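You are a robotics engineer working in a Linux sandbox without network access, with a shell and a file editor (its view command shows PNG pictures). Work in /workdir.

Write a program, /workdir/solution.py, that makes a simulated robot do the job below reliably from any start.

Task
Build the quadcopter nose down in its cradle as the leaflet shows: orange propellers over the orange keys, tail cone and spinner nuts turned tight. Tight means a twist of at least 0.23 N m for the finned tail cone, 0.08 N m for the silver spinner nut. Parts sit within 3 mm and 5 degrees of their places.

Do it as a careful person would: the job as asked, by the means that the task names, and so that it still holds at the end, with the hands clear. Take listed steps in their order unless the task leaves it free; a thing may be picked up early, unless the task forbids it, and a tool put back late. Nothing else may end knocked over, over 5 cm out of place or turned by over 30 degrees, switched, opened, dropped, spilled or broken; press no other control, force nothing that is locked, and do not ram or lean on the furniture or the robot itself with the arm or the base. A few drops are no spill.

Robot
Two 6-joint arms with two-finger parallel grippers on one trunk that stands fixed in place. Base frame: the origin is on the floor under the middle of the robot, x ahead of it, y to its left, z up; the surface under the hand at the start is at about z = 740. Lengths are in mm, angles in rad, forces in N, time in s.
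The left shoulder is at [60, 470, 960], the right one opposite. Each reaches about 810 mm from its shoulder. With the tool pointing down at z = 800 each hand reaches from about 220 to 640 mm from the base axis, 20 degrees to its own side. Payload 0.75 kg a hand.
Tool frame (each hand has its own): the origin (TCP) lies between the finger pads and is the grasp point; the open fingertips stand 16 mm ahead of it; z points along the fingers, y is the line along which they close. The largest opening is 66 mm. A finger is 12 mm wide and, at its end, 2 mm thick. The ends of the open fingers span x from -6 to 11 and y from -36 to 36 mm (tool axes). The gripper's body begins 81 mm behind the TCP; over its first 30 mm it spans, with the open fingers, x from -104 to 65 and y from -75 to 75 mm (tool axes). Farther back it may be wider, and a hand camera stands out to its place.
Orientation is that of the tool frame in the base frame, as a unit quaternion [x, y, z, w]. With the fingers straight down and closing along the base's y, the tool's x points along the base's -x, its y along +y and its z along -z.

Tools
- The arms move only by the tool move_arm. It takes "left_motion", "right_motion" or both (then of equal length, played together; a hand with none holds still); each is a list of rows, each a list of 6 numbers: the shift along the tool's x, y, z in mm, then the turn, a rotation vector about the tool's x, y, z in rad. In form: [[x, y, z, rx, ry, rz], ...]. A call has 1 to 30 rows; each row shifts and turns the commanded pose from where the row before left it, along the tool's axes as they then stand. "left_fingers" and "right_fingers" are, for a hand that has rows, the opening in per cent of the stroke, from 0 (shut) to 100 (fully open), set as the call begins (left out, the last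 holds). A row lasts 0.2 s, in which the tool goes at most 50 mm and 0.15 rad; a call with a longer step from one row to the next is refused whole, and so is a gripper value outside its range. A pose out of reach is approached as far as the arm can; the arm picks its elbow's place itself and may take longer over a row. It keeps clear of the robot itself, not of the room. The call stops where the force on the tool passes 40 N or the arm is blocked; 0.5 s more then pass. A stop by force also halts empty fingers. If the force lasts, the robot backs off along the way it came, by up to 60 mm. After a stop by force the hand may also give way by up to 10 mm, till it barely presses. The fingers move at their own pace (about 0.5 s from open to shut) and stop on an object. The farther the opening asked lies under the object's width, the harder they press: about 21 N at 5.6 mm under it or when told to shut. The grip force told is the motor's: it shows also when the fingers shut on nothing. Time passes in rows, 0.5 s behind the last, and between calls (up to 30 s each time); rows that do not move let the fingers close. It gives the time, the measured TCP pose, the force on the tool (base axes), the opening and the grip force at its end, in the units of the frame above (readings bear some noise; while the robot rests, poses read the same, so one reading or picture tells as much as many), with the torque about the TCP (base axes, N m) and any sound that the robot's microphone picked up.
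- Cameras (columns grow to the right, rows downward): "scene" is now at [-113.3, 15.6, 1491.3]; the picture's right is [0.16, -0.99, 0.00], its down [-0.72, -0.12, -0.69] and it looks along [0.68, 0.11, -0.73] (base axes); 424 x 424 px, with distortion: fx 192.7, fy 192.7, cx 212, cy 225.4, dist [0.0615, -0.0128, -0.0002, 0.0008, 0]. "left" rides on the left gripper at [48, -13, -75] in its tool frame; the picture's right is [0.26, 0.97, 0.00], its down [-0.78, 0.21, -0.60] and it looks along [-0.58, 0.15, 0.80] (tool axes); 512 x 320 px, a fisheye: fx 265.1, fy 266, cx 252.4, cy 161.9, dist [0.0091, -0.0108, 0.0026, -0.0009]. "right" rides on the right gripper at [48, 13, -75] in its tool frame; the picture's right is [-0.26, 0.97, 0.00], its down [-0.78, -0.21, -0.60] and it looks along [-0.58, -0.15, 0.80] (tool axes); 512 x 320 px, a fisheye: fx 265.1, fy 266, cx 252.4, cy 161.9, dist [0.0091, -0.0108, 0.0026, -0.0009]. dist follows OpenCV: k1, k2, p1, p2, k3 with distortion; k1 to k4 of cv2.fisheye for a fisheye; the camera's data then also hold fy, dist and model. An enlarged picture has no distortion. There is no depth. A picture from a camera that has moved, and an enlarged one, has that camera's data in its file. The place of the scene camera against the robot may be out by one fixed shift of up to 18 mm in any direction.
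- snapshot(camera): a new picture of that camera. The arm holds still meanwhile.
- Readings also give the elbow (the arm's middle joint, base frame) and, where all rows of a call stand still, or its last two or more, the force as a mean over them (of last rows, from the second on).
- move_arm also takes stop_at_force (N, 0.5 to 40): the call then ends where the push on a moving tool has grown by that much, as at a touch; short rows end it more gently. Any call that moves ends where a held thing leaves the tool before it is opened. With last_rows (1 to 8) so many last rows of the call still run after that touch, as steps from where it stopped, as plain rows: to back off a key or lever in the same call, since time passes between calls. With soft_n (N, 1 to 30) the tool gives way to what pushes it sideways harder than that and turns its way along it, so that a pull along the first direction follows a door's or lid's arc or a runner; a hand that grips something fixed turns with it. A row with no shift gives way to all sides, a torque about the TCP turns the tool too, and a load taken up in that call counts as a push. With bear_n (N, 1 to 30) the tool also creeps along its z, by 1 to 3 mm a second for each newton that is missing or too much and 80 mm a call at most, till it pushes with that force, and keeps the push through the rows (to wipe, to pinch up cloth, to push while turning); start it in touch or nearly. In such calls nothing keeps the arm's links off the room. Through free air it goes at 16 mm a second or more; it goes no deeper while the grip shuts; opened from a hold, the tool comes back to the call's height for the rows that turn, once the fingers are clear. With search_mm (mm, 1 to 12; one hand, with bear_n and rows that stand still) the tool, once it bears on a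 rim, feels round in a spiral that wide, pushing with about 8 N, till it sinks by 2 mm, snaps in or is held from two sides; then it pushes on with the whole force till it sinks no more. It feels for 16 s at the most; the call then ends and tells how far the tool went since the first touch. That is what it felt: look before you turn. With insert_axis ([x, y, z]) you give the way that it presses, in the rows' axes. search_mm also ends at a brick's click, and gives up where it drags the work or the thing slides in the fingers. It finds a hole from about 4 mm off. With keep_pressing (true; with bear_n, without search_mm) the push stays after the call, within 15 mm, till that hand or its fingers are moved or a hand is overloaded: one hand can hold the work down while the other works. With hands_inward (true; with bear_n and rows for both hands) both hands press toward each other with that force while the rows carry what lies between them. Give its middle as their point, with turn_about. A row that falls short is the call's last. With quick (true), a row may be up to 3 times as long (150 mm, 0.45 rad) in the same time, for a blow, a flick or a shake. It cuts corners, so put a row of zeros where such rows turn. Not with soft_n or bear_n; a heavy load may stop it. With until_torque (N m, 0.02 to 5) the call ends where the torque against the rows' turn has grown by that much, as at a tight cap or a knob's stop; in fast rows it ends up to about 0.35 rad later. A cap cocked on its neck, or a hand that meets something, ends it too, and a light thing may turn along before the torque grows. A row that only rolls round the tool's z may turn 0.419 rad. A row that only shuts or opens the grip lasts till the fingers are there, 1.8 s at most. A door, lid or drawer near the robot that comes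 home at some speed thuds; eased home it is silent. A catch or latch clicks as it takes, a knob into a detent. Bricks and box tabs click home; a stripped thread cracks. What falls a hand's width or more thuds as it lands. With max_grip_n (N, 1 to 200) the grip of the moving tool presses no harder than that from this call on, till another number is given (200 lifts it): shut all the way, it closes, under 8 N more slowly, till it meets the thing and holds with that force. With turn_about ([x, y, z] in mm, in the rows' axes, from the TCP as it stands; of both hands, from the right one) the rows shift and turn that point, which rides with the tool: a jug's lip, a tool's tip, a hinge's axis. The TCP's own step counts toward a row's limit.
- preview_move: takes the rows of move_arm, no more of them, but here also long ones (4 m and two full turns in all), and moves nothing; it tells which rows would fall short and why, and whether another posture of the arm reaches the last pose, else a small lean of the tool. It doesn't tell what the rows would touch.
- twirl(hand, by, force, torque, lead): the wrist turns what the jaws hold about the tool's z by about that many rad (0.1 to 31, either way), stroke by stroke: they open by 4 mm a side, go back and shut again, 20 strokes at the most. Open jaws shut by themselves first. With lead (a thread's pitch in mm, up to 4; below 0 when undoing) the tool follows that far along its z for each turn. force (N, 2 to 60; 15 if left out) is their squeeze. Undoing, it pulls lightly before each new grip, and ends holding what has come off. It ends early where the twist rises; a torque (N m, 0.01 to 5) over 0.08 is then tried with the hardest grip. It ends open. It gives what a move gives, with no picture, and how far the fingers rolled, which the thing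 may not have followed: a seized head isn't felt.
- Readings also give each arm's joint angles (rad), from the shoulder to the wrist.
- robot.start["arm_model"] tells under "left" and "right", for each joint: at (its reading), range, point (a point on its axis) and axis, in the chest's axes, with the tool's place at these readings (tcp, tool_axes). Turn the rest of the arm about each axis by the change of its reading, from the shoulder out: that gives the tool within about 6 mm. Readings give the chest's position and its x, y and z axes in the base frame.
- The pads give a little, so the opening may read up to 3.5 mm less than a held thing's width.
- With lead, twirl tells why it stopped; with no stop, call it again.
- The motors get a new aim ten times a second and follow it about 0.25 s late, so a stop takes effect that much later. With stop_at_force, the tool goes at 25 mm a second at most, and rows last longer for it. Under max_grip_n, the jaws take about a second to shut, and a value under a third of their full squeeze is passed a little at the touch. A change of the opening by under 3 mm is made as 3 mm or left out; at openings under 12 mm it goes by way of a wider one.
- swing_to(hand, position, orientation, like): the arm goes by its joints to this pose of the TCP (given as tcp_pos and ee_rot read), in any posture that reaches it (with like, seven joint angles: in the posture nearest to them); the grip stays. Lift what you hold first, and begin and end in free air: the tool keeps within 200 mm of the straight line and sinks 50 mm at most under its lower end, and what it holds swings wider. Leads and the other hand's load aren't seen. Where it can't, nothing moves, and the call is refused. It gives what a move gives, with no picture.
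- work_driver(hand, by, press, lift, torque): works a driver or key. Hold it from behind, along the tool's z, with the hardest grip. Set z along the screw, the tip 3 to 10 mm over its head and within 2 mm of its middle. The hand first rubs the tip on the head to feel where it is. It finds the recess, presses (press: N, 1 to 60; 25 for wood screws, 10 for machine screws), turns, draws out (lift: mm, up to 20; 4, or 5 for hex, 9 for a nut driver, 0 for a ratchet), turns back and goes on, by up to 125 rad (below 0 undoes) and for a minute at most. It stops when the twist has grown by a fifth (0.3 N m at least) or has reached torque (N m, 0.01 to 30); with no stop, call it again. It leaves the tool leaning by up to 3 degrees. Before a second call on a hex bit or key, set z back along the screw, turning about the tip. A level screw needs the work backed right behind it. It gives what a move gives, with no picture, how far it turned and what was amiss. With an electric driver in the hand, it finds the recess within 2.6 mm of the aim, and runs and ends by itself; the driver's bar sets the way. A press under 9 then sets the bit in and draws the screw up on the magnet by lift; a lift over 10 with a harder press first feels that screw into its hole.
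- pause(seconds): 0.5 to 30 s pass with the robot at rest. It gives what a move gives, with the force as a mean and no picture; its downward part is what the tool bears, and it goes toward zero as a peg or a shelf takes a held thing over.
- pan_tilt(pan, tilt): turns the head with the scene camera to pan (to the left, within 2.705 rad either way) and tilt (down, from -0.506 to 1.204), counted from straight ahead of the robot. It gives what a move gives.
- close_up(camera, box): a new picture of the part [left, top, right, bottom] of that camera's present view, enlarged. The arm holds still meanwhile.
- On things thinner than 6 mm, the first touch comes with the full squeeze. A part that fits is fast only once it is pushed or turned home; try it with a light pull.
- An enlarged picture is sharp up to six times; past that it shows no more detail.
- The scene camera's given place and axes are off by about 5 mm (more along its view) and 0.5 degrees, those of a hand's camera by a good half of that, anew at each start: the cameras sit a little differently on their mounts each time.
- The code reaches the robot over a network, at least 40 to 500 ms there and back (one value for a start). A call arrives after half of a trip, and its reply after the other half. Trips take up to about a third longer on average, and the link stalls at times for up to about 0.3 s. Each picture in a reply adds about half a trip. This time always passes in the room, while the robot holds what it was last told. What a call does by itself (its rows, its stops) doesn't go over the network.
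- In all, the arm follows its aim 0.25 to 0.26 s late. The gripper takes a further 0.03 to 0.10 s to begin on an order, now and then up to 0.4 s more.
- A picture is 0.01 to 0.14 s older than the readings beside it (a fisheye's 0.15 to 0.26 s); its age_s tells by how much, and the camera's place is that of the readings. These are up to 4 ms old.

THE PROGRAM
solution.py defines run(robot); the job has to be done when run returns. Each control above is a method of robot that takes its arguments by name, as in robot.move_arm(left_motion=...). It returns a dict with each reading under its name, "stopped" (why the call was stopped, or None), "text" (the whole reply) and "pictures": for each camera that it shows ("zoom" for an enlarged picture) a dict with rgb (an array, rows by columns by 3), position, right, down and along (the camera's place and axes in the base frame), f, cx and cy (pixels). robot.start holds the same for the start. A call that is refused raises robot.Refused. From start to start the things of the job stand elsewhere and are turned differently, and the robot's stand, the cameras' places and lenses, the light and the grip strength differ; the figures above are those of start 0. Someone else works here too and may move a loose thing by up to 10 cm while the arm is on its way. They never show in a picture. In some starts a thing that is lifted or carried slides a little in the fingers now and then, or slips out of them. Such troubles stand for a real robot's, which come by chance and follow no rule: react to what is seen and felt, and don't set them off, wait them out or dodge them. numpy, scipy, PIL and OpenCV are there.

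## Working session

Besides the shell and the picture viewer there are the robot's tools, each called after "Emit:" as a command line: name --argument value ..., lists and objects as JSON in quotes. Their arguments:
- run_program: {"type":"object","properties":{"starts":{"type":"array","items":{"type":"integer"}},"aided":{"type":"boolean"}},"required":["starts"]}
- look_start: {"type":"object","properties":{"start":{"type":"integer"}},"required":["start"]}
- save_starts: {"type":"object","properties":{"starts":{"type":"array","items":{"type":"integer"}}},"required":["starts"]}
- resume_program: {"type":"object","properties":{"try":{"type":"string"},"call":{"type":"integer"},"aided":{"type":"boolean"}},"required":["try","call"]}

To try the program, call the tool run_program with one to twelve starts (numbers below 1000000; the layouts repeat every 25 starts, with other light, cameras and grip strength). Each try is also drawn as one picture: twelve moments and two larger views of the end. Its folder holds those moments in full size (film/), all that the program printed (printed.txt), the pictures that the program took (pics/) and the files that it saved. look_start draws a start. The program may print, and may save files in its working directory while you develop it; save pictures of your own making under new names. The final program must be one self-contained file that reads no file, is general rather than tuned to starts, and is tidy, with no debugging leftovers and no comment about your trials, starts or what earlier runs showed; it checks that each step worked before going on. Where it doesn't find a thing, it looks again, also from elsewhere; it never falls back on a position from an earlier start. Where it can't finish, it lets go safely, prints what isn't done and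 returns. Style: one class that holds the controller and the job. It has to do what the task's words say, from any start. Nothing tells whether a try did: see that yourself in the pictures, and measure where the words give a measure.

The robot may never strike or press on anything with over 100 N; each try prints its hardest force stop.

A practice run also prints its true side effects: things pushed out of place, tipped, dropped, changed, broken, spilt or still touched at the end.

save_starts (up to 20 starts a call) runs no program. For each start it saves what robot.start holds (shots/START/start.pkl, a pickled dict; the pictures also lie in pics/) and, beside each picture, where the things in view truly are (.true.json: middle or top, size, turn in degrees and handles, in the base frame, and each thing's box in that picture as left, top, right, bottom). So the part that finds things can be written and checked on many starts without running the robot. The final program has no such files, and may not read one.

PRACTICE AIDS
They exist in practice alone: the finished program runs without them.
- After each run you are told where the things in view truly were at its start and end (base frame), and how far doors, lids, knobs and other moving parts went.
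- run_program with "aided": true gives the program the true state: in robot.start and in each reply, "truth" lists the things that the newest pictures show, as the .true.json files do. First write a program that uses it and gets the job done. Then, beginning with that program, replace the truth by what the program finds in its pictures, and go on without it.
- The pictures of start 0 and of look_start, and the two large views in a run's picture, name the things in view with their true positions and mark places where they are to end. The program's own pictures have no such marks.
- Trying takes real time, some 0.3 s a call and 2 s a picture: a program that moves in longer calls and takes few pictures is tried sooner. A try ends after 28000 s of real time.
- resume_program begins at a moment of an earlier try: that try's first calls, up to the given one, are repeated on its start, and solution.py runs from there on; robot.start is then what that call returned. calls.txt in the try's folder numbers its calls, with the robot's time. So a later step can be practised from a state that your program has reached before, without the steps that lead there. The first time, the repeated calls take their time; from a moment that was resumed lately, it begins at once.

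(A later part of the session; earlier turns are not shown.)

```bash
cd /workdir; ls -la . src dev; wc -l src/*
```

```text
.:
total 44
drwxr-xr-x  9 agent agent 4096 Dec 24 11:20 .
drwxr-xr-x 22 root  root  4096 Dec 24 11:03 ..
drwxr-xr-x  4 agent agent 4096 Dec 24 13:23 dev
drwxr-xr-x  2 agent agent 4096 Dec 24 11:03 pics
drwxr-xr-x 30 agent agent 4096 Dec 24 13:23 runs
drwxr-xr-x 27 agent agent 4096 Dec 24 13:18 shots
-rw-r--r--  1 agent agent 1814 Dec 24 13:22 solution.py
drwxr-xr-x  2 agent agent 4096 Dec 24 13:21 src
drwxr-xr-x  3 agent agent 4096 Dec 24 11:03 start0
drwxr-xr-x  2 agent agent 4096 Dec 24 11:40 v

dev:
total 277528
drwxr-xr-x 4 agent agent      4096 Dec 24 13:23 .
drwxr-xr-x 9 agent agent      4096 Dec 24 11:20 ..
drwxr-xr-x 2 agent agent      4096 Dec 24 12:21 __pycache__
-rw-r--r-- 1 agent agent      3729 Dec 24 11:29 bot.py
-rw-r--r-- 1 agent agent     83574 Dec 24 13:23 built.py
-rw-r--r-- 1 agent agent 283956664 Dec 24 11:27 cal1.pkl
-rw-r--r-- 1 agent agent       863 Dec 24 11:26 cal1.py
-rw-r--r-- 1 agent agent      6217 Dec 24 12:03 cal12.pkl
-rw-r--r-- 1 agent agent      1746 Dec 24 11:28 cal2.py
-rw-r--r-- 1 agent agent      1363 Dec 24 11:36 cal3.py
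-rw-r--r-- 1 agent agent       504 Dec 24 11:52 core.py
drwxr-xr-x 2 agent agent      4096 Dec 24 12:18 fits
-rw-r--r-- 1 agent agent       383 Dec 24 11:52 fits.py
-rw-r--r-- 1 agent agent      4615 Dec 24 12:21 harness.py
-rw-r--r-- 1 agent agent      2312 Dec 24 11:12 kin.py
-rw-r--r-- 1 agent agent      1529 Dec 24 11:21 models.py
-rw-r--r-- 1 agent agent       790 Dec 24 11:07 mont.py
-rw-r--r-- 1 agent agent       304 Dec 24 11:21 params.json
-rw-r--r-- 1 agent agent      4854 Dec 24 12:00 shapefit.py
-rw-r--r-- 1 agent agent       683 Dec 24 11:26 show.py
-rw-r--r-- 1 agent agent       706 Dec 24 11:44 t1.py
-rw-r--r-- 1 agent agent      1300 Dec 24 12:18 t10.py
-rw-r--r-- 1 agent agent      1012 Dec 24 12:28 t11.py
-rw-r--r-- 1 agent agent       340 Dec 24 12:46 t12.py
-rw-r--r-- 1 agent agent      1460 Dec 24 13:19 t13.py
-rw-r--r-- 1 agent agent      1545 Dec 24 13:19 t14.py
-rw-r--r-- 1 agent agent      1109 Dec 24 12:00 t2.py
-rw-r--r-- 1 agent agent       326 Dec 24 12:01 t3.py
-rw-r--r-- 1 agent agent      1111 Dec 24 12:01 t4.py
-rw-r--r-- 1 agent agent      2307 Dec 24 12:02 t5.py
-rw-r--r-- 1 agent agent      3326 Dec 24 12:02 t6.py
-rw-r--r-- 1 agent agent      1321 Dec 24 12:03 t7.py
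-rw-r--r-- 1 agent agent       492 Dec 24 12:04 t8.py
-rw-r--r-- 1 agent agent      1015 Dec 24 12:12 t9.py

src:
total 120
drwxr-xr-x 2 agent agent  4096 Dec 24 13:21 .
drwxr-xr-x 9 agent agent  4096 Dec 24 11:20 ..
-rw-r--r-- 1 agent agent   369 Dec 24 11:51 _head.py
-rw-r--r-- 1 agent agent  5686 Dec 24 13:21 a_geometry.py
-rw-r--r-- 1 agent agent  9826 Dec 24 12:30 b_shapes.py
-rw-r--r-- 1 agent agent  9646 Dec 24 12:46 c_parts.py
-rw-r--r-- 1 agent agent  4578 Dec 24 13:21 c_zkinds.py
-rw-r--r-- 1 agent agent 11343 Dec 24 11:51 d_vision.py
-rw-r--r-- 1 agent agent  6309 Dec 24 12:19 e_estimate.py
-rw-r--r-- 1 agent agent  8748 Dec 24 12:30 f_see.py
-rw-r--r-- 1 agent agent 10685 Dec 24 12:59 g_move.py
-rw-r--r-- 1 agent agent  5551 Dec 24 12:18 h_plan.py
-rw-r--r-- 1 agent agent  3995 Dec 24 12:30 i_handle.py
-rw-r--r-- 1 agent agent  4808 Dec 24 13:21 j_build.py
-rw-r--r-- 1 agent agent  2018 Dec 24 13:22 k_screw.py
   12 src/_head.py
  163 src/a_geometry.py
  190 src/b_shapes.py
  143 src/c_parts.py
   70 src/c_zkinds.py
  214 src/d_vision.py
  136 src/e_estimate.py
  149 src/f_see.py
  191 src/g_move.py
   82 src/h_plan.py
   79 src/i_handle.py
   86 src/j_build.py
   28 src/k_screw.py
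 1543 total
```

```bash
cd /workdir; cat src/_head* src/a_geometry* src/b_shapes* 
```

```text
import functools
import itertools
from types import SimpleNamespace

import cv2
import numpy as np
from scipy.sparse.csgraph import dijkstra
from scipy.spatial import ConvexHull
from scipy.spatial.distance import cdist
from scipy.spatial.transform import Rotation

COLOURS = (None, "dark", "black", "cream", "steel", "orange", "white", "green", "blue", "gold", "tray")
# ---------------------------------------------------------------- poses

X, Y, Z = np.eye(3)


def about(axis, angle):
    """The rotation matrix, or matrices, about the axis numbered 0, 1 or 2."""
    R = np.zeros(np.shape(angle) + (3, 3))
    i, j = (axis + 1) % 3, (axis + 2) % 3
    R[..., axis, axis] = 1
    R[..., i, i] = R[..., j, j] = np.cos(angle)
    R[..., j, i] = np.sin(angle)
    R[..., i, j] = -R[..., j, i]
    return R


rx, ry, rz = (functools.partial(about, axis) for axis in range(3))


def pose(R=np.eye(3), p=(0, 0, 0)):
    T = np.zeros(np.broadcast_shapes(np.shape(R)[:-2], np.shape(p)[:-1]) + (4, 4))
    T[..., :3, :3], T[..., :3, 3], T[..., 3, 3] = R, p, 1
    return T


def shift(x, y, z):
    return pose(p=(x, y, z))


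def inv(T):
    R = T[..., :3, :3].swapaxes(-1, -2)
    return pose(R, -(R @ T[..., :3, 3:])[..., 0])


def apply(T, points):
    points = np.asarray(points, float)
    return points @ T[..., :3, :3].swapaxes(-1, -2) + (T[..., :3, 3] if points.ndim == 1 else T[..., None, :3, 3])


def unit(v):
    v = np.asarray(v, float)
    return v / np.maximum(np.linalg.norm(v, axis=-1, keepdims=True), 1e-12)


def wrap(a, period=2 * np.pi):
    return (a + period / 2) % period - period / 2


def skew(v):
    return np.array([[0, -v[2], v[1]], [v[2], 0, -v[0]], [-v[1], v[0], 0]])


def rexp(v):
    return cv2.Rodrigues(np.array(v, float))[0]


def rlog(R):
    v = np.array([R[2, 1] - R[1, 2], R[0, 2] - R[2, 0], R[1, 0] - R[0, 1]]) / 2
    s, c = np.sqrt(v @ v), (np.trace(R) - 1) / 2
    if c < -0.99:
        return Rotation.from_matrix(R).as_rotvec()
    return v * (np.arctan2(s, c) / s) if s > 1e-9 else v


def step(v):
    """The pose of a shift v[:3] and a rotation vector v[3:]."""
    return pose(rexp(v[3:]), v[:3])


def gap(A, B):
    """The step that leads from pose A to pose B, in A's axes."""
    D = inv(A) @ B
    return np.r_[D[:3, 3], rlog(D[:3, :3])]


def stride(v):
    """The length of a step in mm, or what its turn counts for in a row."""
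    return max(np.linalg.norm(v[:3]), 330 * np.linalg.norm(v[3:]))


def adjoint(T):
    """Takes a small step in T's axes to the same step in the axes that T is given in."""
    R = T[:3, :3]
    A = np.zeros((6, 6))
    A[:3, :3] = A[3:, 3:] = R
    A[:3, 3:] = skew(T[:3, 3]) @ R
    return A


def aim(p, z, x_hint):
    """The pose at p with its z along z and its x as near to x_hint as may be."""
    z = unit(z)
    x = unit(np.asarray(x_hint, float) - z * np.dot(x_hint, z))
    return pose(np.c_[x, skew(z) @ x, z], p)


def spread(mm, degrees):
    """The covariance of a pose from its standard deviations (one or three of each)."""
    return np.diag(np.r_[np.broadcast_to(mm, 3), np.radians(np.broadcast_to(degrees, 3))] ** 2)


# ---------------------------------------------------------------- the arms

HANDS = ("left", "right")
SIDE = {"left": -1, "right": 1}
OTHER = {"left": "right", "right": "left"}
UPPER_ARM, FOREARM, WRIST_TO_TCP = np.array([60.0, 0, 300]), 300.0, 199.75
LOWEST = np.array([-1.3, -1.2, 0.32, -2.9, 0.2, -2.93])     # joint limits, with the wrist always bent one way
HIGHEST = np.array([2.0, 1.19, 2.95, 2.9, 2.1, 2.93])
STROKE = 66.0


def shoulder(hand):
    return np.array([60.0, -470.0 * SIDE[hand], 960.0])


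def chain(hand, q):
    """The tool's pose, and a point on each joint's axis with its direction, for joint angles (..., 6)."""
    q, s = np.moveaxis(np.asarray(q, float), -1, 0), SIDE[hand]
    R1 = rz(s * q[0])
    R3 = R1 @ ry(q[1] + q[2] - np.pi / 2)
    R4 = R3 @ rx(s * q[3])
    R6 = R4 @ ry(q[4]) @ rx(s * q[5])
    elbow = shoulder(hand) + R1 @ ry(q[1]) @ UPPER_ARM
    wrist = elbow + R3[..., 0] * FOREARM
    base = shoulder(hand) + 0 * elbow
    return (pose(R6 @ ry(np.pi / 2), wrist + R6[..., 0] * WRIST_TO_TCP),
            np.stack([base, base, elbow, wrist, wrist, wrist], -2),
            np.stack([s * R1[..., 2], R1[..., 1], R1[..., 1], s * R3[..., 0], R4[..., 1], s * R6[..., 0]], -2))


def forward(hand, q):
    return chain(hand, q)[0]


def jacobian(hand, q, point):
    """How a point that rides with the tool shifts, and how the tool turns, with each joint (base axes)."""
    _, points, axes = chain(hand, q)
    return np.r_[np.cross(axes, point - points).T, axes.T]


def inverse(hand, T):
    """The joint angles for tool poses (..., 4, 4). Out of reach, the elbow's angle is below its limit."""
    s, upper = SIDE[hand], np.linalg.norm(UPPER_ARM)
    w = T[..., :3, 3] - T[..., :3, 2] * WRIST_TO_TCP - shoulder(hand)
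    d = np.linalg.norm(w, axis=-1)
    pan, rise = np.arctan2(w[..., 1], w[..., 0]), np.arcsin(w[..., 2] / d)
    lean = np.arctan2(UPPER_ARM[2], UPPER_ARM[0]) - rise \
        - np.arccos(np.clip((upper ** 2 + d ** 2 - FOREARM ** 2) / (2 * upper * d), -1, 1))
    dip = np.arccos(np.clip((FOREARM ** 2 + d ** 2 - upper ** 2) / (2 * FOREARM * d), -1, 1)) - rise
    M = (rz(pan) @ ry(dip)).swapaxes(-1, -2) @ T[..., :3, :3] @ ry(-np.pi / 2)
    return np.stack([s * pan, lean, dip + np.pi / 2 - lean, s * np.arctan2(M[..., 1, 0], -M[..., 2, 0]),
                     np.arccos(np.clip(M[..., 0, 0], -1, 1)), s * np.arctan2(M[..., 0, 1], M[..., 0, 2])], -1)


def weight_torques(hand, q):
    """The torque of the arm's own weight on each joint, in N m."""
    T, points, axes = chain(hand, q)
    base, elbow, wrist = points[..., 1, :], points[..., 2, :], points[..., 3, :]
    masses = ((0.8, 0.35 * base + 0.65 * elbow, 1), (0.75, 0.45 * elbow + 0.55 * wrist, 2),
              (0.85, apply(T, (-8, 0, -123)), 5))
    return sum((np.cross(p[..., None, :] - points, -Z) * axes).sum(-1) * kg * 9.81e-3 * (np.arange(6) <= last)
               for kg, p, last in masses)
# ---------------------------------------------------------------- shapes, made of convex solids and drawn lines

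def box(x, y, z):
    """The corners of a box; each side is (from, to), or a half width."""
    sides = [(-s, s) if np.isscalar(s) else s for s in (x, y, z)]
    return np.array(list(itertools.product(*sides)), float)


def circle(r, z, n=32, phase=0.0):
    a = phase + np.arange(n) * 2 * np.pi / n
    return np.c_[r * np.cos(a), r * np.sin(a), np.full(n, float(z))]


def lathe(profile, n=32, at=(0, 0, 0)):
    return np.vstack([circle(r, z, n) for r, z in profile]) + at


def turned(points, angle):
    return np.asarray(points, float) @ rz(angle).T


def mirrored(points, *axes):
    """The points with their mirror images in the axes of these numbers."""
    points = np.asarray(points, float)
    for axis in axes:
        points = np.vstack([points, points * (1 - 2 * np.eye(3)[axis])])
    return points


def solid(points, colour, crease=35, drawn=True):
    """The convex hull of the points. Edges that bend by over `crease` degrees show from any side."""
    return SimpleNamespace(points=np.asarray(points, float), colour=colour, crease=crease, drawn=drawn)


def outline(points, normal, colour=None, closed=True):
    """A line on a surface that faces `normal`. If closed, it runs anticlockwise round a patch of that colour."""
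    return SimpleNamespace(points=np.asarray(points, float), normal=np.asarray(normal, float), colour=colour,
                           closed=closed)


def patch(corner, side, other_side, colour):
    """The outline of a parallelogram that faces along side x other_side."""
    a, b = np.asarray(side, float), np.asarray(other_side, float)
    return outline(np.array([0 * a, a, a + b, b]) + corner, unit(np.cross(a, b)), colour)


def round_about(items, count):
    """Solids or lines, repeated evenly round the z axis."""
    return [SimpleNamespace(**{key: turned(value, 2 * np.pi * k / count) if key in ("points", "normal") else value
                               for key, value in vars(item).items()}) for k in range(count) for item in items]


def make_shape(solids, lines=(), pitch=1.0):
    """Samples the edges of the solids and the lines every `pitch` mm."""
    hulls, edges, count = [], [], 0
    for k, s in enumerate(solids):
        hull = ConvexHull(s.points)
        planes = hull.equations[np.unique(hull.equations.round(4) + 0.0, axis=0, return_index=True)[1]]
        middle = (s.points.min(0) + s.points.max(0)) / 2
        hulls.append(SimpleNamespace(normals=planes[:, :3], offsets=planes[:, 3], middle=middle, points=s.points,
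                                     faces=hull.simplices, colour=s.colour, low=s.points.min(0), high=s.points.max(0),
                                     radius=np.linalg.norm(s.points - middle, axis=1).max()))
        for f, c in itertools.product(range(len(hull.simplices) * s.drawn), range(3)):
            g = hull.neighbors[f, c]
            n1, n2 = hull.equations[f, :3], hull.equations[g, :3]
            if f < g and n1 @ n2 < 1 - 1e-6:
                i, j = hull.simplices[f, c - 1], hull.simplices[f, c - 2]
                edges.append((count + i, count + j, k, n1 @ n2 < np.cos(np.radians(s.crease)),
                              COLOURS.index(s.colour), *n1, *n2))
        count += len(s.points)
    for line in lines:
        n = len(line.points)
        for i in range(n if line.closed else n - 1):
            edges.append((count + i, count + (i + 1) % n, -1, True, COLOURS.index(line.colour),
                          *line.normal, *line.normal))
        count += n
    corners = np.vstack([s.points for s in (*solids, *lines)])
    edges = np.array(edges, float).reshape(-1, 11)
    ends = edges[:, :2].astype(int)
    length = np.linalg.norm(corners[ends[:, 1]] - corners[ends[:, 0]], axis=1)
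    n = np.maximum(1, np.round(length / pitch)).astype(int)
    e = np.repeat(np.arange(len(n)), n)
    share = (np.arange(len(e)) - (np.cumsum(n) - n)[e] + 0.5) / n[e]
    a, b = corners[ends[e, 0]], corners[ends[e, 1]]
    points = a + (b - a) * share[:, None]
    keep = np.ones(len(e), bool)
    for k, hull in enumerate(hulls):
        near = np.flatnonzero((np.linalg.norm(points - hull.middle, axis=1) < hull.radius + 0.1)
                              & (edges[e, 2] != k) & (edges[e, 2] >= 0))
        keep[near[(points[near] @ hull.normals.T + hull.offsets).max(1) < 0.02]] = False
    e = e[keep]
    middle = (corners.min(0) + corners.max(0)) / 2
    return SimpleNamespace(hulls=hulls, corners=corners, middle=middle,
                           radius=np.linalg.norm(corners - middle, axis=1).max(),
                           points=points[keep], tangents=unit(b - a)[keep], lengths=(length / n)[e],
                           ends=ends[e], share=share[keep], flat=edges[e, 2] < 0, sharp=edges[e, 3] > 0,
                           colours=edges[e, 4].astype(int), n1=edges[e, 5:8], n2=edges[e, 8:11])


def hidden(points, eye, shape, margin):
    """Which of the points the shape, grown by `margin`, hides from the eye (all in the shape's axes)."""
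    out = np.zeros(len(points), bool)
    rays = eye - points
    length2 = (rays ** 2).sum(1)

    def passing(middle, radius):
        t = np.clip(((middle - points) * rays).sum(1) / length2, 0, 1)
        return ((points + rays * t[:, None] - middle) ** 2).sum(1) < (radius + abs(margin)) ** 2

    if not passing(shape.middle, shape.radius).any():
        return out
    for hull in shape.hulls:
        i = np.flatnonzero(passing(hull.middle, hull.radius) & ~out)
        if len(i):
            a = points[i] @ hull.normals.T + hull.offsets - margin
            slope = rays[i] @ hull.normals.T
            t = -a / np.where(np.abs(slope) < 1e-9, 1e-9, slope)
            enter = np.where(slope <= -1e-9, t, 0).max(1).clip(0)
            out[i] = enter < np.where(slope > -1e-9, t, 1).min(1).clip(max=1)
    return out


def landmarks(shape):
    """About 150 points spread over the shape's edges."""
    if not hasattr(shape, "landmarks"):
        points = shape.points[np.unique(np.floor(shape.points * 9 / shape.radius) @ (1, 1e2, 1e4), return_index=True)[1]]
        shape.landmarks = points[np.random.default_rng(0).permutation(len(points))[:150]]
    return shape.landmarks


CELL = 12.0


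def skin(shape):
    """Points all over the shape's solids, in clusters (clusters, members, 3) that begin with their middlemost."""
    if not hasattr(shape, "skin"):
        pitch, points = 2.5 if shape.radius < 190 else 6.0, [hull.points for hull in shape.hulls]
        for corners in itertools.chain(*(hull.points[hull.faces] for hull in shape.hulls)):
            a, b, c = np.roll(corners, -np.linalg.norm(np.roll(corners, 1, 0) - np.roll(corners, 2, 0), axis=1).argmin(), 0)
            s, t = (np.linspace(0, 1, 2 + int(np.linalg.norm(v) / pitch * 1.5)) for v in (b - a, c - b))
            points.append((a + s[:, None, None] * (b - a + t[:, None] * (c - b))).reshape(-1, 3))
        points = np.vstack(points)
        points = points[np.unique(np.floor(points / pitch) @ (1, 1e3, 1e6), return_index=True)[1]]
        points = points[distances(shape, points, 0.1) > -0.5]
        cells = np.unique(np.floor(points / CELL) @ (1, 1e3, 1e6), return_inverse=True)[1]
        clusters = np.split(points[np.argsort(cells)], np.cumsum(np.bincount(cells))[:-1])
        shape.skin = np.array([np.vstack([c[np.linalg.norm(c - c.mean(0), axis=1).argmin()],
                                          c[np.linspace(0, len(c) - 1, 29).round().astype(int)]]) for c in clusters],
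                              np.float32)
    return shape.skin


def distances(shape, points, reach):
    """A lower bound of how far the points lie outside the shape (below 0: inside), up to `reach`."""
    out = np.full(len(points), float(reach))
    x, y, z = np.ascontiguousarray(points.T)
    for hull in shape.hulls:
        low, high = hull.low - reach, hull.high + reach
        i = np.flatnonzero((x > low[0]) & (x < high[0]) & (y > low[1]) & (y < high[1]) & (z > low[2]) & (z < high[2]))
        for part in np.array_split(i, 1 + len(i) // 4000) if len(i) else ():
            p = points[part]
            to_box = np.linalg.norm(np.maximum(hull.low - p, p - hull.high).clip(0), axis=1)
            d = (hull.normals @ p.T + hull.offsets[:, None]).max(0)
            out[part] = np.minimum(out[part], np.where(d > 0, np.maximum(d, to_box), d))
    return out


def gather(bodies):
    """The skins of all the (shape, pose)."""
    return np.concatenate([apply(T.astype(np.float32), skin(shape).reshape(-1, 3)).reshape(skin(shape).shape)
                           for shape, T in bodies]).astype(np.float32)


def room(shape, poses, obstacles, enough):
    """How far the shape stays from the obstacles' skins at each of the poses, up to `enough`."""
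    out = np.full(len(poses), float(enough))
    back, middles = inv(poses).astype(np.float32), apply(poses, shape.middle)
    reach = shape.radius + enough + CELL
    around = np.flatnonzero(((obstacles[:, 0] > middles.min(0, initial=1e4) - reach)
                             & (obstacles[:, 0] < middles.max(0, initial=-1e4) + reach)).all(1))
    for first in range(0, len(poses) if len(around) else 0, 128):
        i, c = np.nonzero(cdist(middles[first:first + 128], obstacles[around, 0]) < reach)
        i, c = i + first, around[c]
        d = distances(shape, np.einsum("nij,nj->ni", back[i, :3, :3], obstacles[c, 0]) + back[i, :3, 3], enough + CELL)
        np.minimum.at(out, i, d)
        near = (d < out[i] + 0.75 * CELL) & (out[i] > 0)
        i, c = i[near], c[near]
        points = obstacles[c] @ back[i, :3, :3].swapaxes(1, 2) + back[i, None, :3, 3]
        np.minimum.at(out, i, distances(shape, points.reshape(-1, 3), enough).reshape(points.shape[:2]).min(1))
    return out
```

```bash
cd /workdir; cat src/c_parts* src/c_zkinds*
```

```text
# ---------------------------------------------------------------- what things look like, z up as they stand in the craft

TABLE = 740.0
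EVERY_WAY = np.arange(24) * np.pi / 12


def cradle_model(plate=64.61, thick=7.52, top=110.06, bottom=69.81, outer=37.11, inner=28.69, mouth=30.62,
                 throat=107.24, post_x=25.72, post_y=21.6, post=4.2, pad=15.93, pad_top=11.4, mark_in=41.79,
                 mark_out=56.17, mark=8.24, screw_at=57.1, screw=4.23):
    """The slots for the keys lie along x."""
    angles = np.linspace(0.111, np.pi - 0.111, 9)
    section = [(inner, 0, bottom), (outer, 0, bottom), (outer, 0, top), (mouth, 0, top), (inner, 0, throat)]
    ring = [solid(np.vstack([turned(section, a), turned(section, b)]), "cream") for a, b in zip(angles, angles[1:])]
    posts = [solid(lathe([(post, thick), (post, bottom)], 16, (post_x, s * post_y, 0)), "steel") for s in (1, -1)]
    solids = [solid(box(plate, plate, (0, thick)), "steel"), solid(lathe([(pad, thick), (pad, pad_top)]), "black")]
    marks = [outline([(mark_in, -mark, thick), (mark_out, 0, thick), (mark_in, mark, thick)], Z, "orange")]
    screws = [outline(circle(screw, thick + 0.3, 16) + (screw_at, screw_at, 0), Z, "black")]
    return solids + round_about(ring + posts, 2), round_about(marks, 2) + round_about(screws, 4)


def fuselage_model(r0=28.01, r1=28.08, r2=27.65, r3=25.93, r4=22.37, r5=17.33, r6=6.4, key=33.13, key_thick=3.07,
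                   key_top=-50.16, key_high=-62.02, key_low=-99.14, key_foot=-101.76, slot=3.37, slot_foot=-49.92,
                   bay=15.53, head=6.84, head_in=18.25, head_out=22.91, window=4.62, window_top=-11.57,
                   window_foot=-24.42, lens=6.51):
    """From the middle of the tail's face; the keys lie along x."""
    profile = [(r0, 0), (r1, -112), (r2, -126), (r3, -140), (r4, -153), (r5, -164), (r6, -172)]
    fin = [(26, key_thick, key_top), (key, key_thick, key_high), (key, key_thick, key_low), (26, key_thick, key_foot)]
    wall = np.sqrt(r0 ** 2 - slot ** 2)
    tee = [(wall, slot), (head_out, slot), (head_out, head), (head_in, head)]
    lines = [patch((wall, -slot, slot_foot), 2 * slot * Y, -slot_foot * Z, "black"),
             outline([(x, y, 0) for x, y in tee] + [(x, -y, 0) for x, y in tee[::-1]], Z, "black", closed=False),
             patch(turned((r0, -window, window_foot), np.pi / 4), turned(2 * window * Y, np.pi / 4),
                   (window_top - window_foot) * Z, "black")]
    return ([solid(lathe(profile, 48), "dark")] + round_about([solid(mirrored(fin, 1), "orange")], 2),
            round_about(lines, 4) + [patch((-bay, -bay, 0), 2 * bay * X, 2 * bay * Y, None),
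                                     outline(circle(lens, -172, 16)[::-1], -Z)])


def wing_model(back=-86.6, head_out=-82.56, neck_out=-76.37, head=6.46, neck=3.04, foot=-50.41, bevel=4.7, inset=2.22,
               neck_foot=-49.67, neck_inset=1.35, root_top=-1.78, root_thick=5.8, root_foot=-47.55, tip_top=-1.92,
               tip_thick=3.9, tip_foot=-23.83, edge=0.25, fat1=0.8, fat2=1.0, fat3=0.73, fat4=0.29, pod0=13.83,
               pod1=13.33, pod2=10.63, pod3=6.72, pod_top=-1.7, pod_tip=-37.77, can=14.42, can_foot=-0.24,
               can_top=15.47, boss=5.56, boss_top=17.33, shaft=2.51, shaft_top=32.02):
    """From the motor's axis at the height of the root's top; x points away from the fuselage."""
    tee = np.vstack([box((back, head_out), head, (foot + bevel, 0)),
                     box((back + inset / 2, head_out - inset / 2), head - inset, (foot, foot))])
    stem = np.vstack([box((head_out, neck_out), neck, (foot + bevel, 0)),
                      box((head_out, neck_out), neck - neck_inset, (neck_foot, neck_foot))])
    blade = [(x, thick * fat, top + chord * (bottom - top))
             for x, thick, top, bottom in ((neck_out, root_thick, root_top, root_foot), (-8, tip_thick, tip_top, tip_foot))
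             for chord, fat in ((0, edge), (0.35, fat1), (0.68, fat2), (0.88, fat3), (0.975, fat4), (1, 0.1))]
    pod = [(pod0, pod_top), (pod1, pod_tip + 21), (pod2, pod_tip + 10), (pod3, pod_tip + 3), (2, pod_tip)]
    return [solid(tee, "dark"), solid(stem, "dark"), solid(mirrored(blade, 1), "dark", 60), solid(lathe(pod), "dark", 45),
            solid(lathe([(can, can_foot), (can, can_top)]), "black"),
            solid(lathe([(boss, can_top), (boss, boss_top)], 16), "steel"),
            solid(lathe([(shaft, boss_top), (shaft, shaft_top - 0.6), (shaft - 0.6, shaft_top)], 16), "steel", 50)], []


def pack_model(side=15.18, top=61.32, bevel=2.3, label=11.16, print_side=12.63, print_foot=8.13, print_top=48.12):
    body = np.vstack([box(side, side - bevel, (bevel, top - bevel)), box(side - bevel, side, (bevel, top - bevel)),
                      box(side - bevel, side - bevel, (0, top))])
    sides = [patch((side, -print_side, print_foot), 2 * print_side * Y, (print_top - print_foot) * Z, "black")]
    return ([solid(body, "green", 60)],
            [patch((-label, -label, top), 2 * label * X, 2 * label * Y, "white")] + round_about(sides, 4))


def controller_model(plug=14.46, disc_foot=8.26, disc=23.07, disc_top=10.54, board=13.79, low_board=15.69,
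                     board_foot=23.22, board_top=24.65, bolt_at=11.27, bolt=2.18, bolt_top=25.46, chip=6.37):
    bolts = [solid(lathe([(bolt, disc_top), (bolt, bolt_top)], 12, (bolt_at, bolt_at, 0)), "gold")]
    return ([solid(box(plug, plug, (0, disc_foot)), "black"),
             solid(lathe([(disc, disc_foot), (disc, disc_top)], 48), "blue"),
             solid(box(board, board, (low_board, low_board + 1.2)), "blue"),
             solid(box(board - 2, board - 2, (low_board, board_foot)), None, drawn=False),
             solid(box(board, board, (board_foot, board_top)), "blue")] + round_about(bolts, 4),
            [outline(circle(chip, board_top + 1.0, 4), Z, "black")])


def cone_model(r0=27.75, r1=27.83, r2=25.78, r3=20.17, r4=11.03, top=54.99, fin=1.54, root_foot=27.65, root_top=49.62,
               span=43.65, tip_foot=50.06, tip_top=69.68, knee=33.1, knee_top=69.77):
    blade = [(23, fin, root_foot), (span, fin, tip_foot), (span, fin, tip_top), (knee, fin, knee_top), (12, fin, root_top)]
    return ([solid(lathe([(r0, 0), (r1, 12), (r2, 26), (r3, 42), (r4, top)], 48), "dark")]
            + round_about([solid(mirrored(blade, 1), "dark")], 4), [])


def propeller_model(colour, hand, hub=6.85, top=6.16, bore=2.87, level=3.02, tip=38.1, half0=2.39, half1=4.34,
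                    half2=6.59, half3=6.44, half4=5.33, half5=3.83, half6=1.44, rise0=1.4, rise1=1.88, rise2=2.36,
                    rise3=1.95, rise4=1.22, rise5=0.68, rise6=0.12, root_thick=0.91, tip_thick=0.38, sweep0=0.01,
                    sweep1=0.25, sweep2=0.12, sweep3=-0.07, sweep4=-0.44, sweep5=-0.83, sweep6=-1.16):
    edge = np.c_[(6, 11, 17, 23.5, 30, 35, tip), (half0, half1, half2, half3, half4, half5, half6),
                 (rise0, rise1, rise2, rise3, rise4, rise5, rise6), (sweep0, sweep1, sweep2, sweep3, sweep4, sweep5, sweep6)]
    sections = [[(r, hand * (sweep + half * np.cos(a)), level + rise * (np.cos(a) + sweep / half) + thick * np.sin(a))
                 for a in EVERY_WAY[::3]]
                for (r, half, rise, sweep), thick in zip(edge, np.linspace(root_thick, tip_thick, len(edge)))]
    blade = [solid(a + b, colour, 150) for a, b in zip(sections, sections[1:])]
    return [solid(lathe([(hub, 0), (hub, top)], 24), colour)] + round_about(blade, 2), [outline(circle(bore, top, 16), Z)]


def nut_model(grip=8.03, grip_top=9.16, r1=7.58, r2=7.3, r3=5.39, r4=2.34, top=18.0):
    return [solid(lathe([(grip, 0), (grip, grip_top)]), "steel"),
            solid(lathe([(r1, grip_top), (r2, 11.5), (r3, 14.7), (r4, 17), (0.6, top)]), "steel", 50)], []


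def tray_model(half_x=145.0, half_y=120.0, top=6.0):
    return [solid(box(half_x, half_y, (0, top)), "tray")], []


def finger_model():
    """The finger on the tool's +y side, with the gripper shut."""
    waist = box((-28, 32), (6.6, 25.5), (-52, -52))
    return [solid(np.vstack([box((-1.8, 8), (0, 2.1), (16, 16)), box((-18, 22), (5.1, 21), (-36, -36)), waist]), "black"),
            solid(np.vstack([waist, box((-24, 28), (9, 30), (-78, -78))]), "black", drawn=False)], []


def palm_model(side):
    """The gripper without its fingers: rail, body, camera with its strut, and the bracket on the other side."""
    lens = box(9, 9, (-19, -1)) @ (rz(side * 1.83) @ rx(side * -0.64)).T + (48, 13 * side, -75)
    blocks = [box((-20, 24), 52, (-106, -76)), box((-24, 28), 76, (-110, -81)), box((-44, 24), 26, (-150, -106)),
              box(30, 36, (-215, -150)), lens, box((20, 52), (13 * side - 4, 13 * side + 4), (-96, -84)),
              np.vstack([box((-44, -44), 23, (-146, -112)), box((-106, -70), 23, (-142, -102))])]
    return [solid(block, "black", drawn=False) for block in blocks], []


def stand_model():
    """The robot's own deck, with the feet of its arms."""
    feet = [lathe([(105, 834), (75, 930)], 8, (*shoulder(hand)[:2], 0)) for hand in HANDS]
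    return [solid(block, "black", drawn=False)
            for block in (box((20, 195), 620, (830, 835)), box((193, 195), 620, (TABLE, 835)), *feet)], []


def link_model(length, radius):
    return [solid(lathe([(radius, -radius), (radius, length)], 8), "black", drawn=False)], []


@functools.cache
def shape_of(model, *details):
    return make_shape(*model(*details))


@functools.cache
def fingers_shape(opening):
    fingers = finger_model()[0]
    return make_shape([solid((s.points + Y * opening / 2) * (1, side, 1), s.colour, drawn=s.drawn)
                       for s in fingers for side in (1, -1)])
# ---------------------------------------------------------------- how the parts are held and where they go

PAD_X, FINGERTIP = 3.1, 16.0      # the middle of the fingertips in the tool's axes
SPARE = 12.0      # by how much the fingers open wider than the part


def pinches(point, headings, width, depth, cost=0.0):
    """Grasps that close level, along each heading, on a point `depth` behind the fingertips, from all round."""
    turns = rz(np.asarray(headings, float) - np.pi / 2)[:, None] @ ry(EVERY_WAY)
    return [(T, width, cost, depth) for T in (pose(turns, point) @ shift(-PAD_X, 0, depth - FINGERTIP)).reshape(-1, 4, 4)]


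def twists(height, depth):
    """Grasps for turning a part about its axis, from above or aslant, with the share of their arcs that counts."""
    return [(pose(ry(np.pi + tilt) @ rz(roll), (0, 0, height)) @ shift(-PAD_X, 0, depth - FINGERTIP),
             (1 - 0.3 * abs(tilt)) * (0.7 if roll else 1))
            for tilt in np.radians([0, 10, 20, 30, 36, *range(42, 73, 3)]) for tilt in {tilt, -tilt}
            for roll in ((0, 0.09, -0.09) if abs(tilt) > 0.7 else (0,))]


def kind(model, turns=1, grasps=(), **more):
    """`turns` is the part's symmetry; the grasps are those of one sector."""
    return SimpleNamespace(model=model, turns=pose(rz(np.arange(turns) * 2 * np.pi / turns)), grasps=grasps, **more)


def play(point, mm, degrees):
    """The covariance of a pose that is loose about a point."""
    A = adjoint(pose(p=point))
    return A @ spread(mm, degrees) @ A.T


# weight: its centre; lead: the point that enters first; stroke: how far above its seat that is; drop: how far above it
# the part may be let go; spins: how many ways round it fits
KINDS = {
    "cradle": kind((cradle_model,), 2, play=spread(0, 0)),
    "fuselage": kind((fuselage_model,), 2, [g for z in (-16, -32, -70, -108) for g in pinches((0, 0, z), EVERY_WAY[:12], 56, 12)],
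                     weight=(0, 0, -80), lead=(0, 0, -101), stroke=28, drop=2, hover=85, spins=2,
                     play=play((0, 0, -85), (0.2, 0.2, 0.4), 0.7)),
    "wing": kind((wing_model,), 1, pinches((0, 0, 7), EVERY_WAY, 28.8, 8, 1.2) + pinches((0, 0, -8), EVERY_WAY, 27.6, 8, 1.2)
                 + [g for x in (-62, -48, -34) for g in pinches((x, 0, -18), EVERY_WAY[6::12], 9, 3)],
                 weight=(-20, 0, -5), lead=(-84.5, 0, -50.2), stroke=50.2, drop=0, hover=20, spins=1,
                 play=play((-84, 0, -25), 0.4, (0.6, 0.6, 2))),
    "pack": kind((pack_model,), 4, [g for z in (12, 31, 49) for g in pinches((0, 0, z), [0], 30.4, 5)],
                 weight=(0, 0, 30), lead=(0, 0, 0), stroke=70, drop=45, hover=20, spins=4),
    "controller": kind((controller_model,), 4, pinches((0, 0, 20), [0], 27.6, 4) + pinches((0, 0, 9.5), EVERY_WAY[:6], 46, 3, 1),
                       weight=(0, 0, 10), lead=(0, 0, 0), stroke=8.3, drop=0, hover=20, spins=4),
    "cone": kind((cone_model,), 4, pinches((0, 0, 14), EVERY_WAY[:6], 55.5, 7),
                 weight=(0, 0, 25), lead=(0, 0, 0), stroke=10, drop=0, hover=20, spins=24),
    **{colour + " propeller": kind((propeller_model, colour, hand), 2, pinches((0, 0, 3.4), [np.pi / 2], 13.7, 3)
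                                   + pinches((0, 0, 6), [np.pi / 2], 13.7, 3, 1.5),
                                   weight=(0, 0, 3), lead=(0, 0, 0), stroke=14.3, drop=5, hover=20, spins=24)
       for colour, hand in (("orange", 1), ("white", -1))},
    "nut": kind((nut_model,), 24, pinches((0, 0, 6), [0], 16, 3) + pinches((0, 0, 8), [0], 16, 3, 0.5),
                weight=(0, 0, 7), lead=(0, 0, 0), stroke=8.2, drop=4, hover=20, spins=24, width=16, twists=twists(7.5, 3)),
    "tray": kind((tray_model,), 2)}


@functools.cache
def grasps_of(name):
    """All grasps of a part that leave it room between the fingers, as arrays (turns, grasps of a sector)."""
    part = KINDS[name]
    poses, widths, costs, depths = map(np.array, zip(*part.grasps))
    body, fits = gather([(shape_of(*part.model), np.eye(4))]), np.ones(len(poses), bool)
    for width in np.unique(widths):
        i = widths == width
        fits[i] = ((room(fingers_shape(round(width + 3)), poses[i], body, 1) > 0.4)
                   & (np.minimum(*(room(shape_of(palm_model, side), poses[i], body, 5) for side in (1, -1))) > 4))
        for back in (0, 12, 24, 40):
            fits[i] &= room(fingers_shape(round(min(width + SPARE, STROKE))), poses[i] @ shift(0, 0, -back), body, 3) > 2
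    return SimpleNamespace(poses=part.turns[:, None] @ poses[fits], widths=widths[fits], costs=costs[fits], depths=depths[fits])
```

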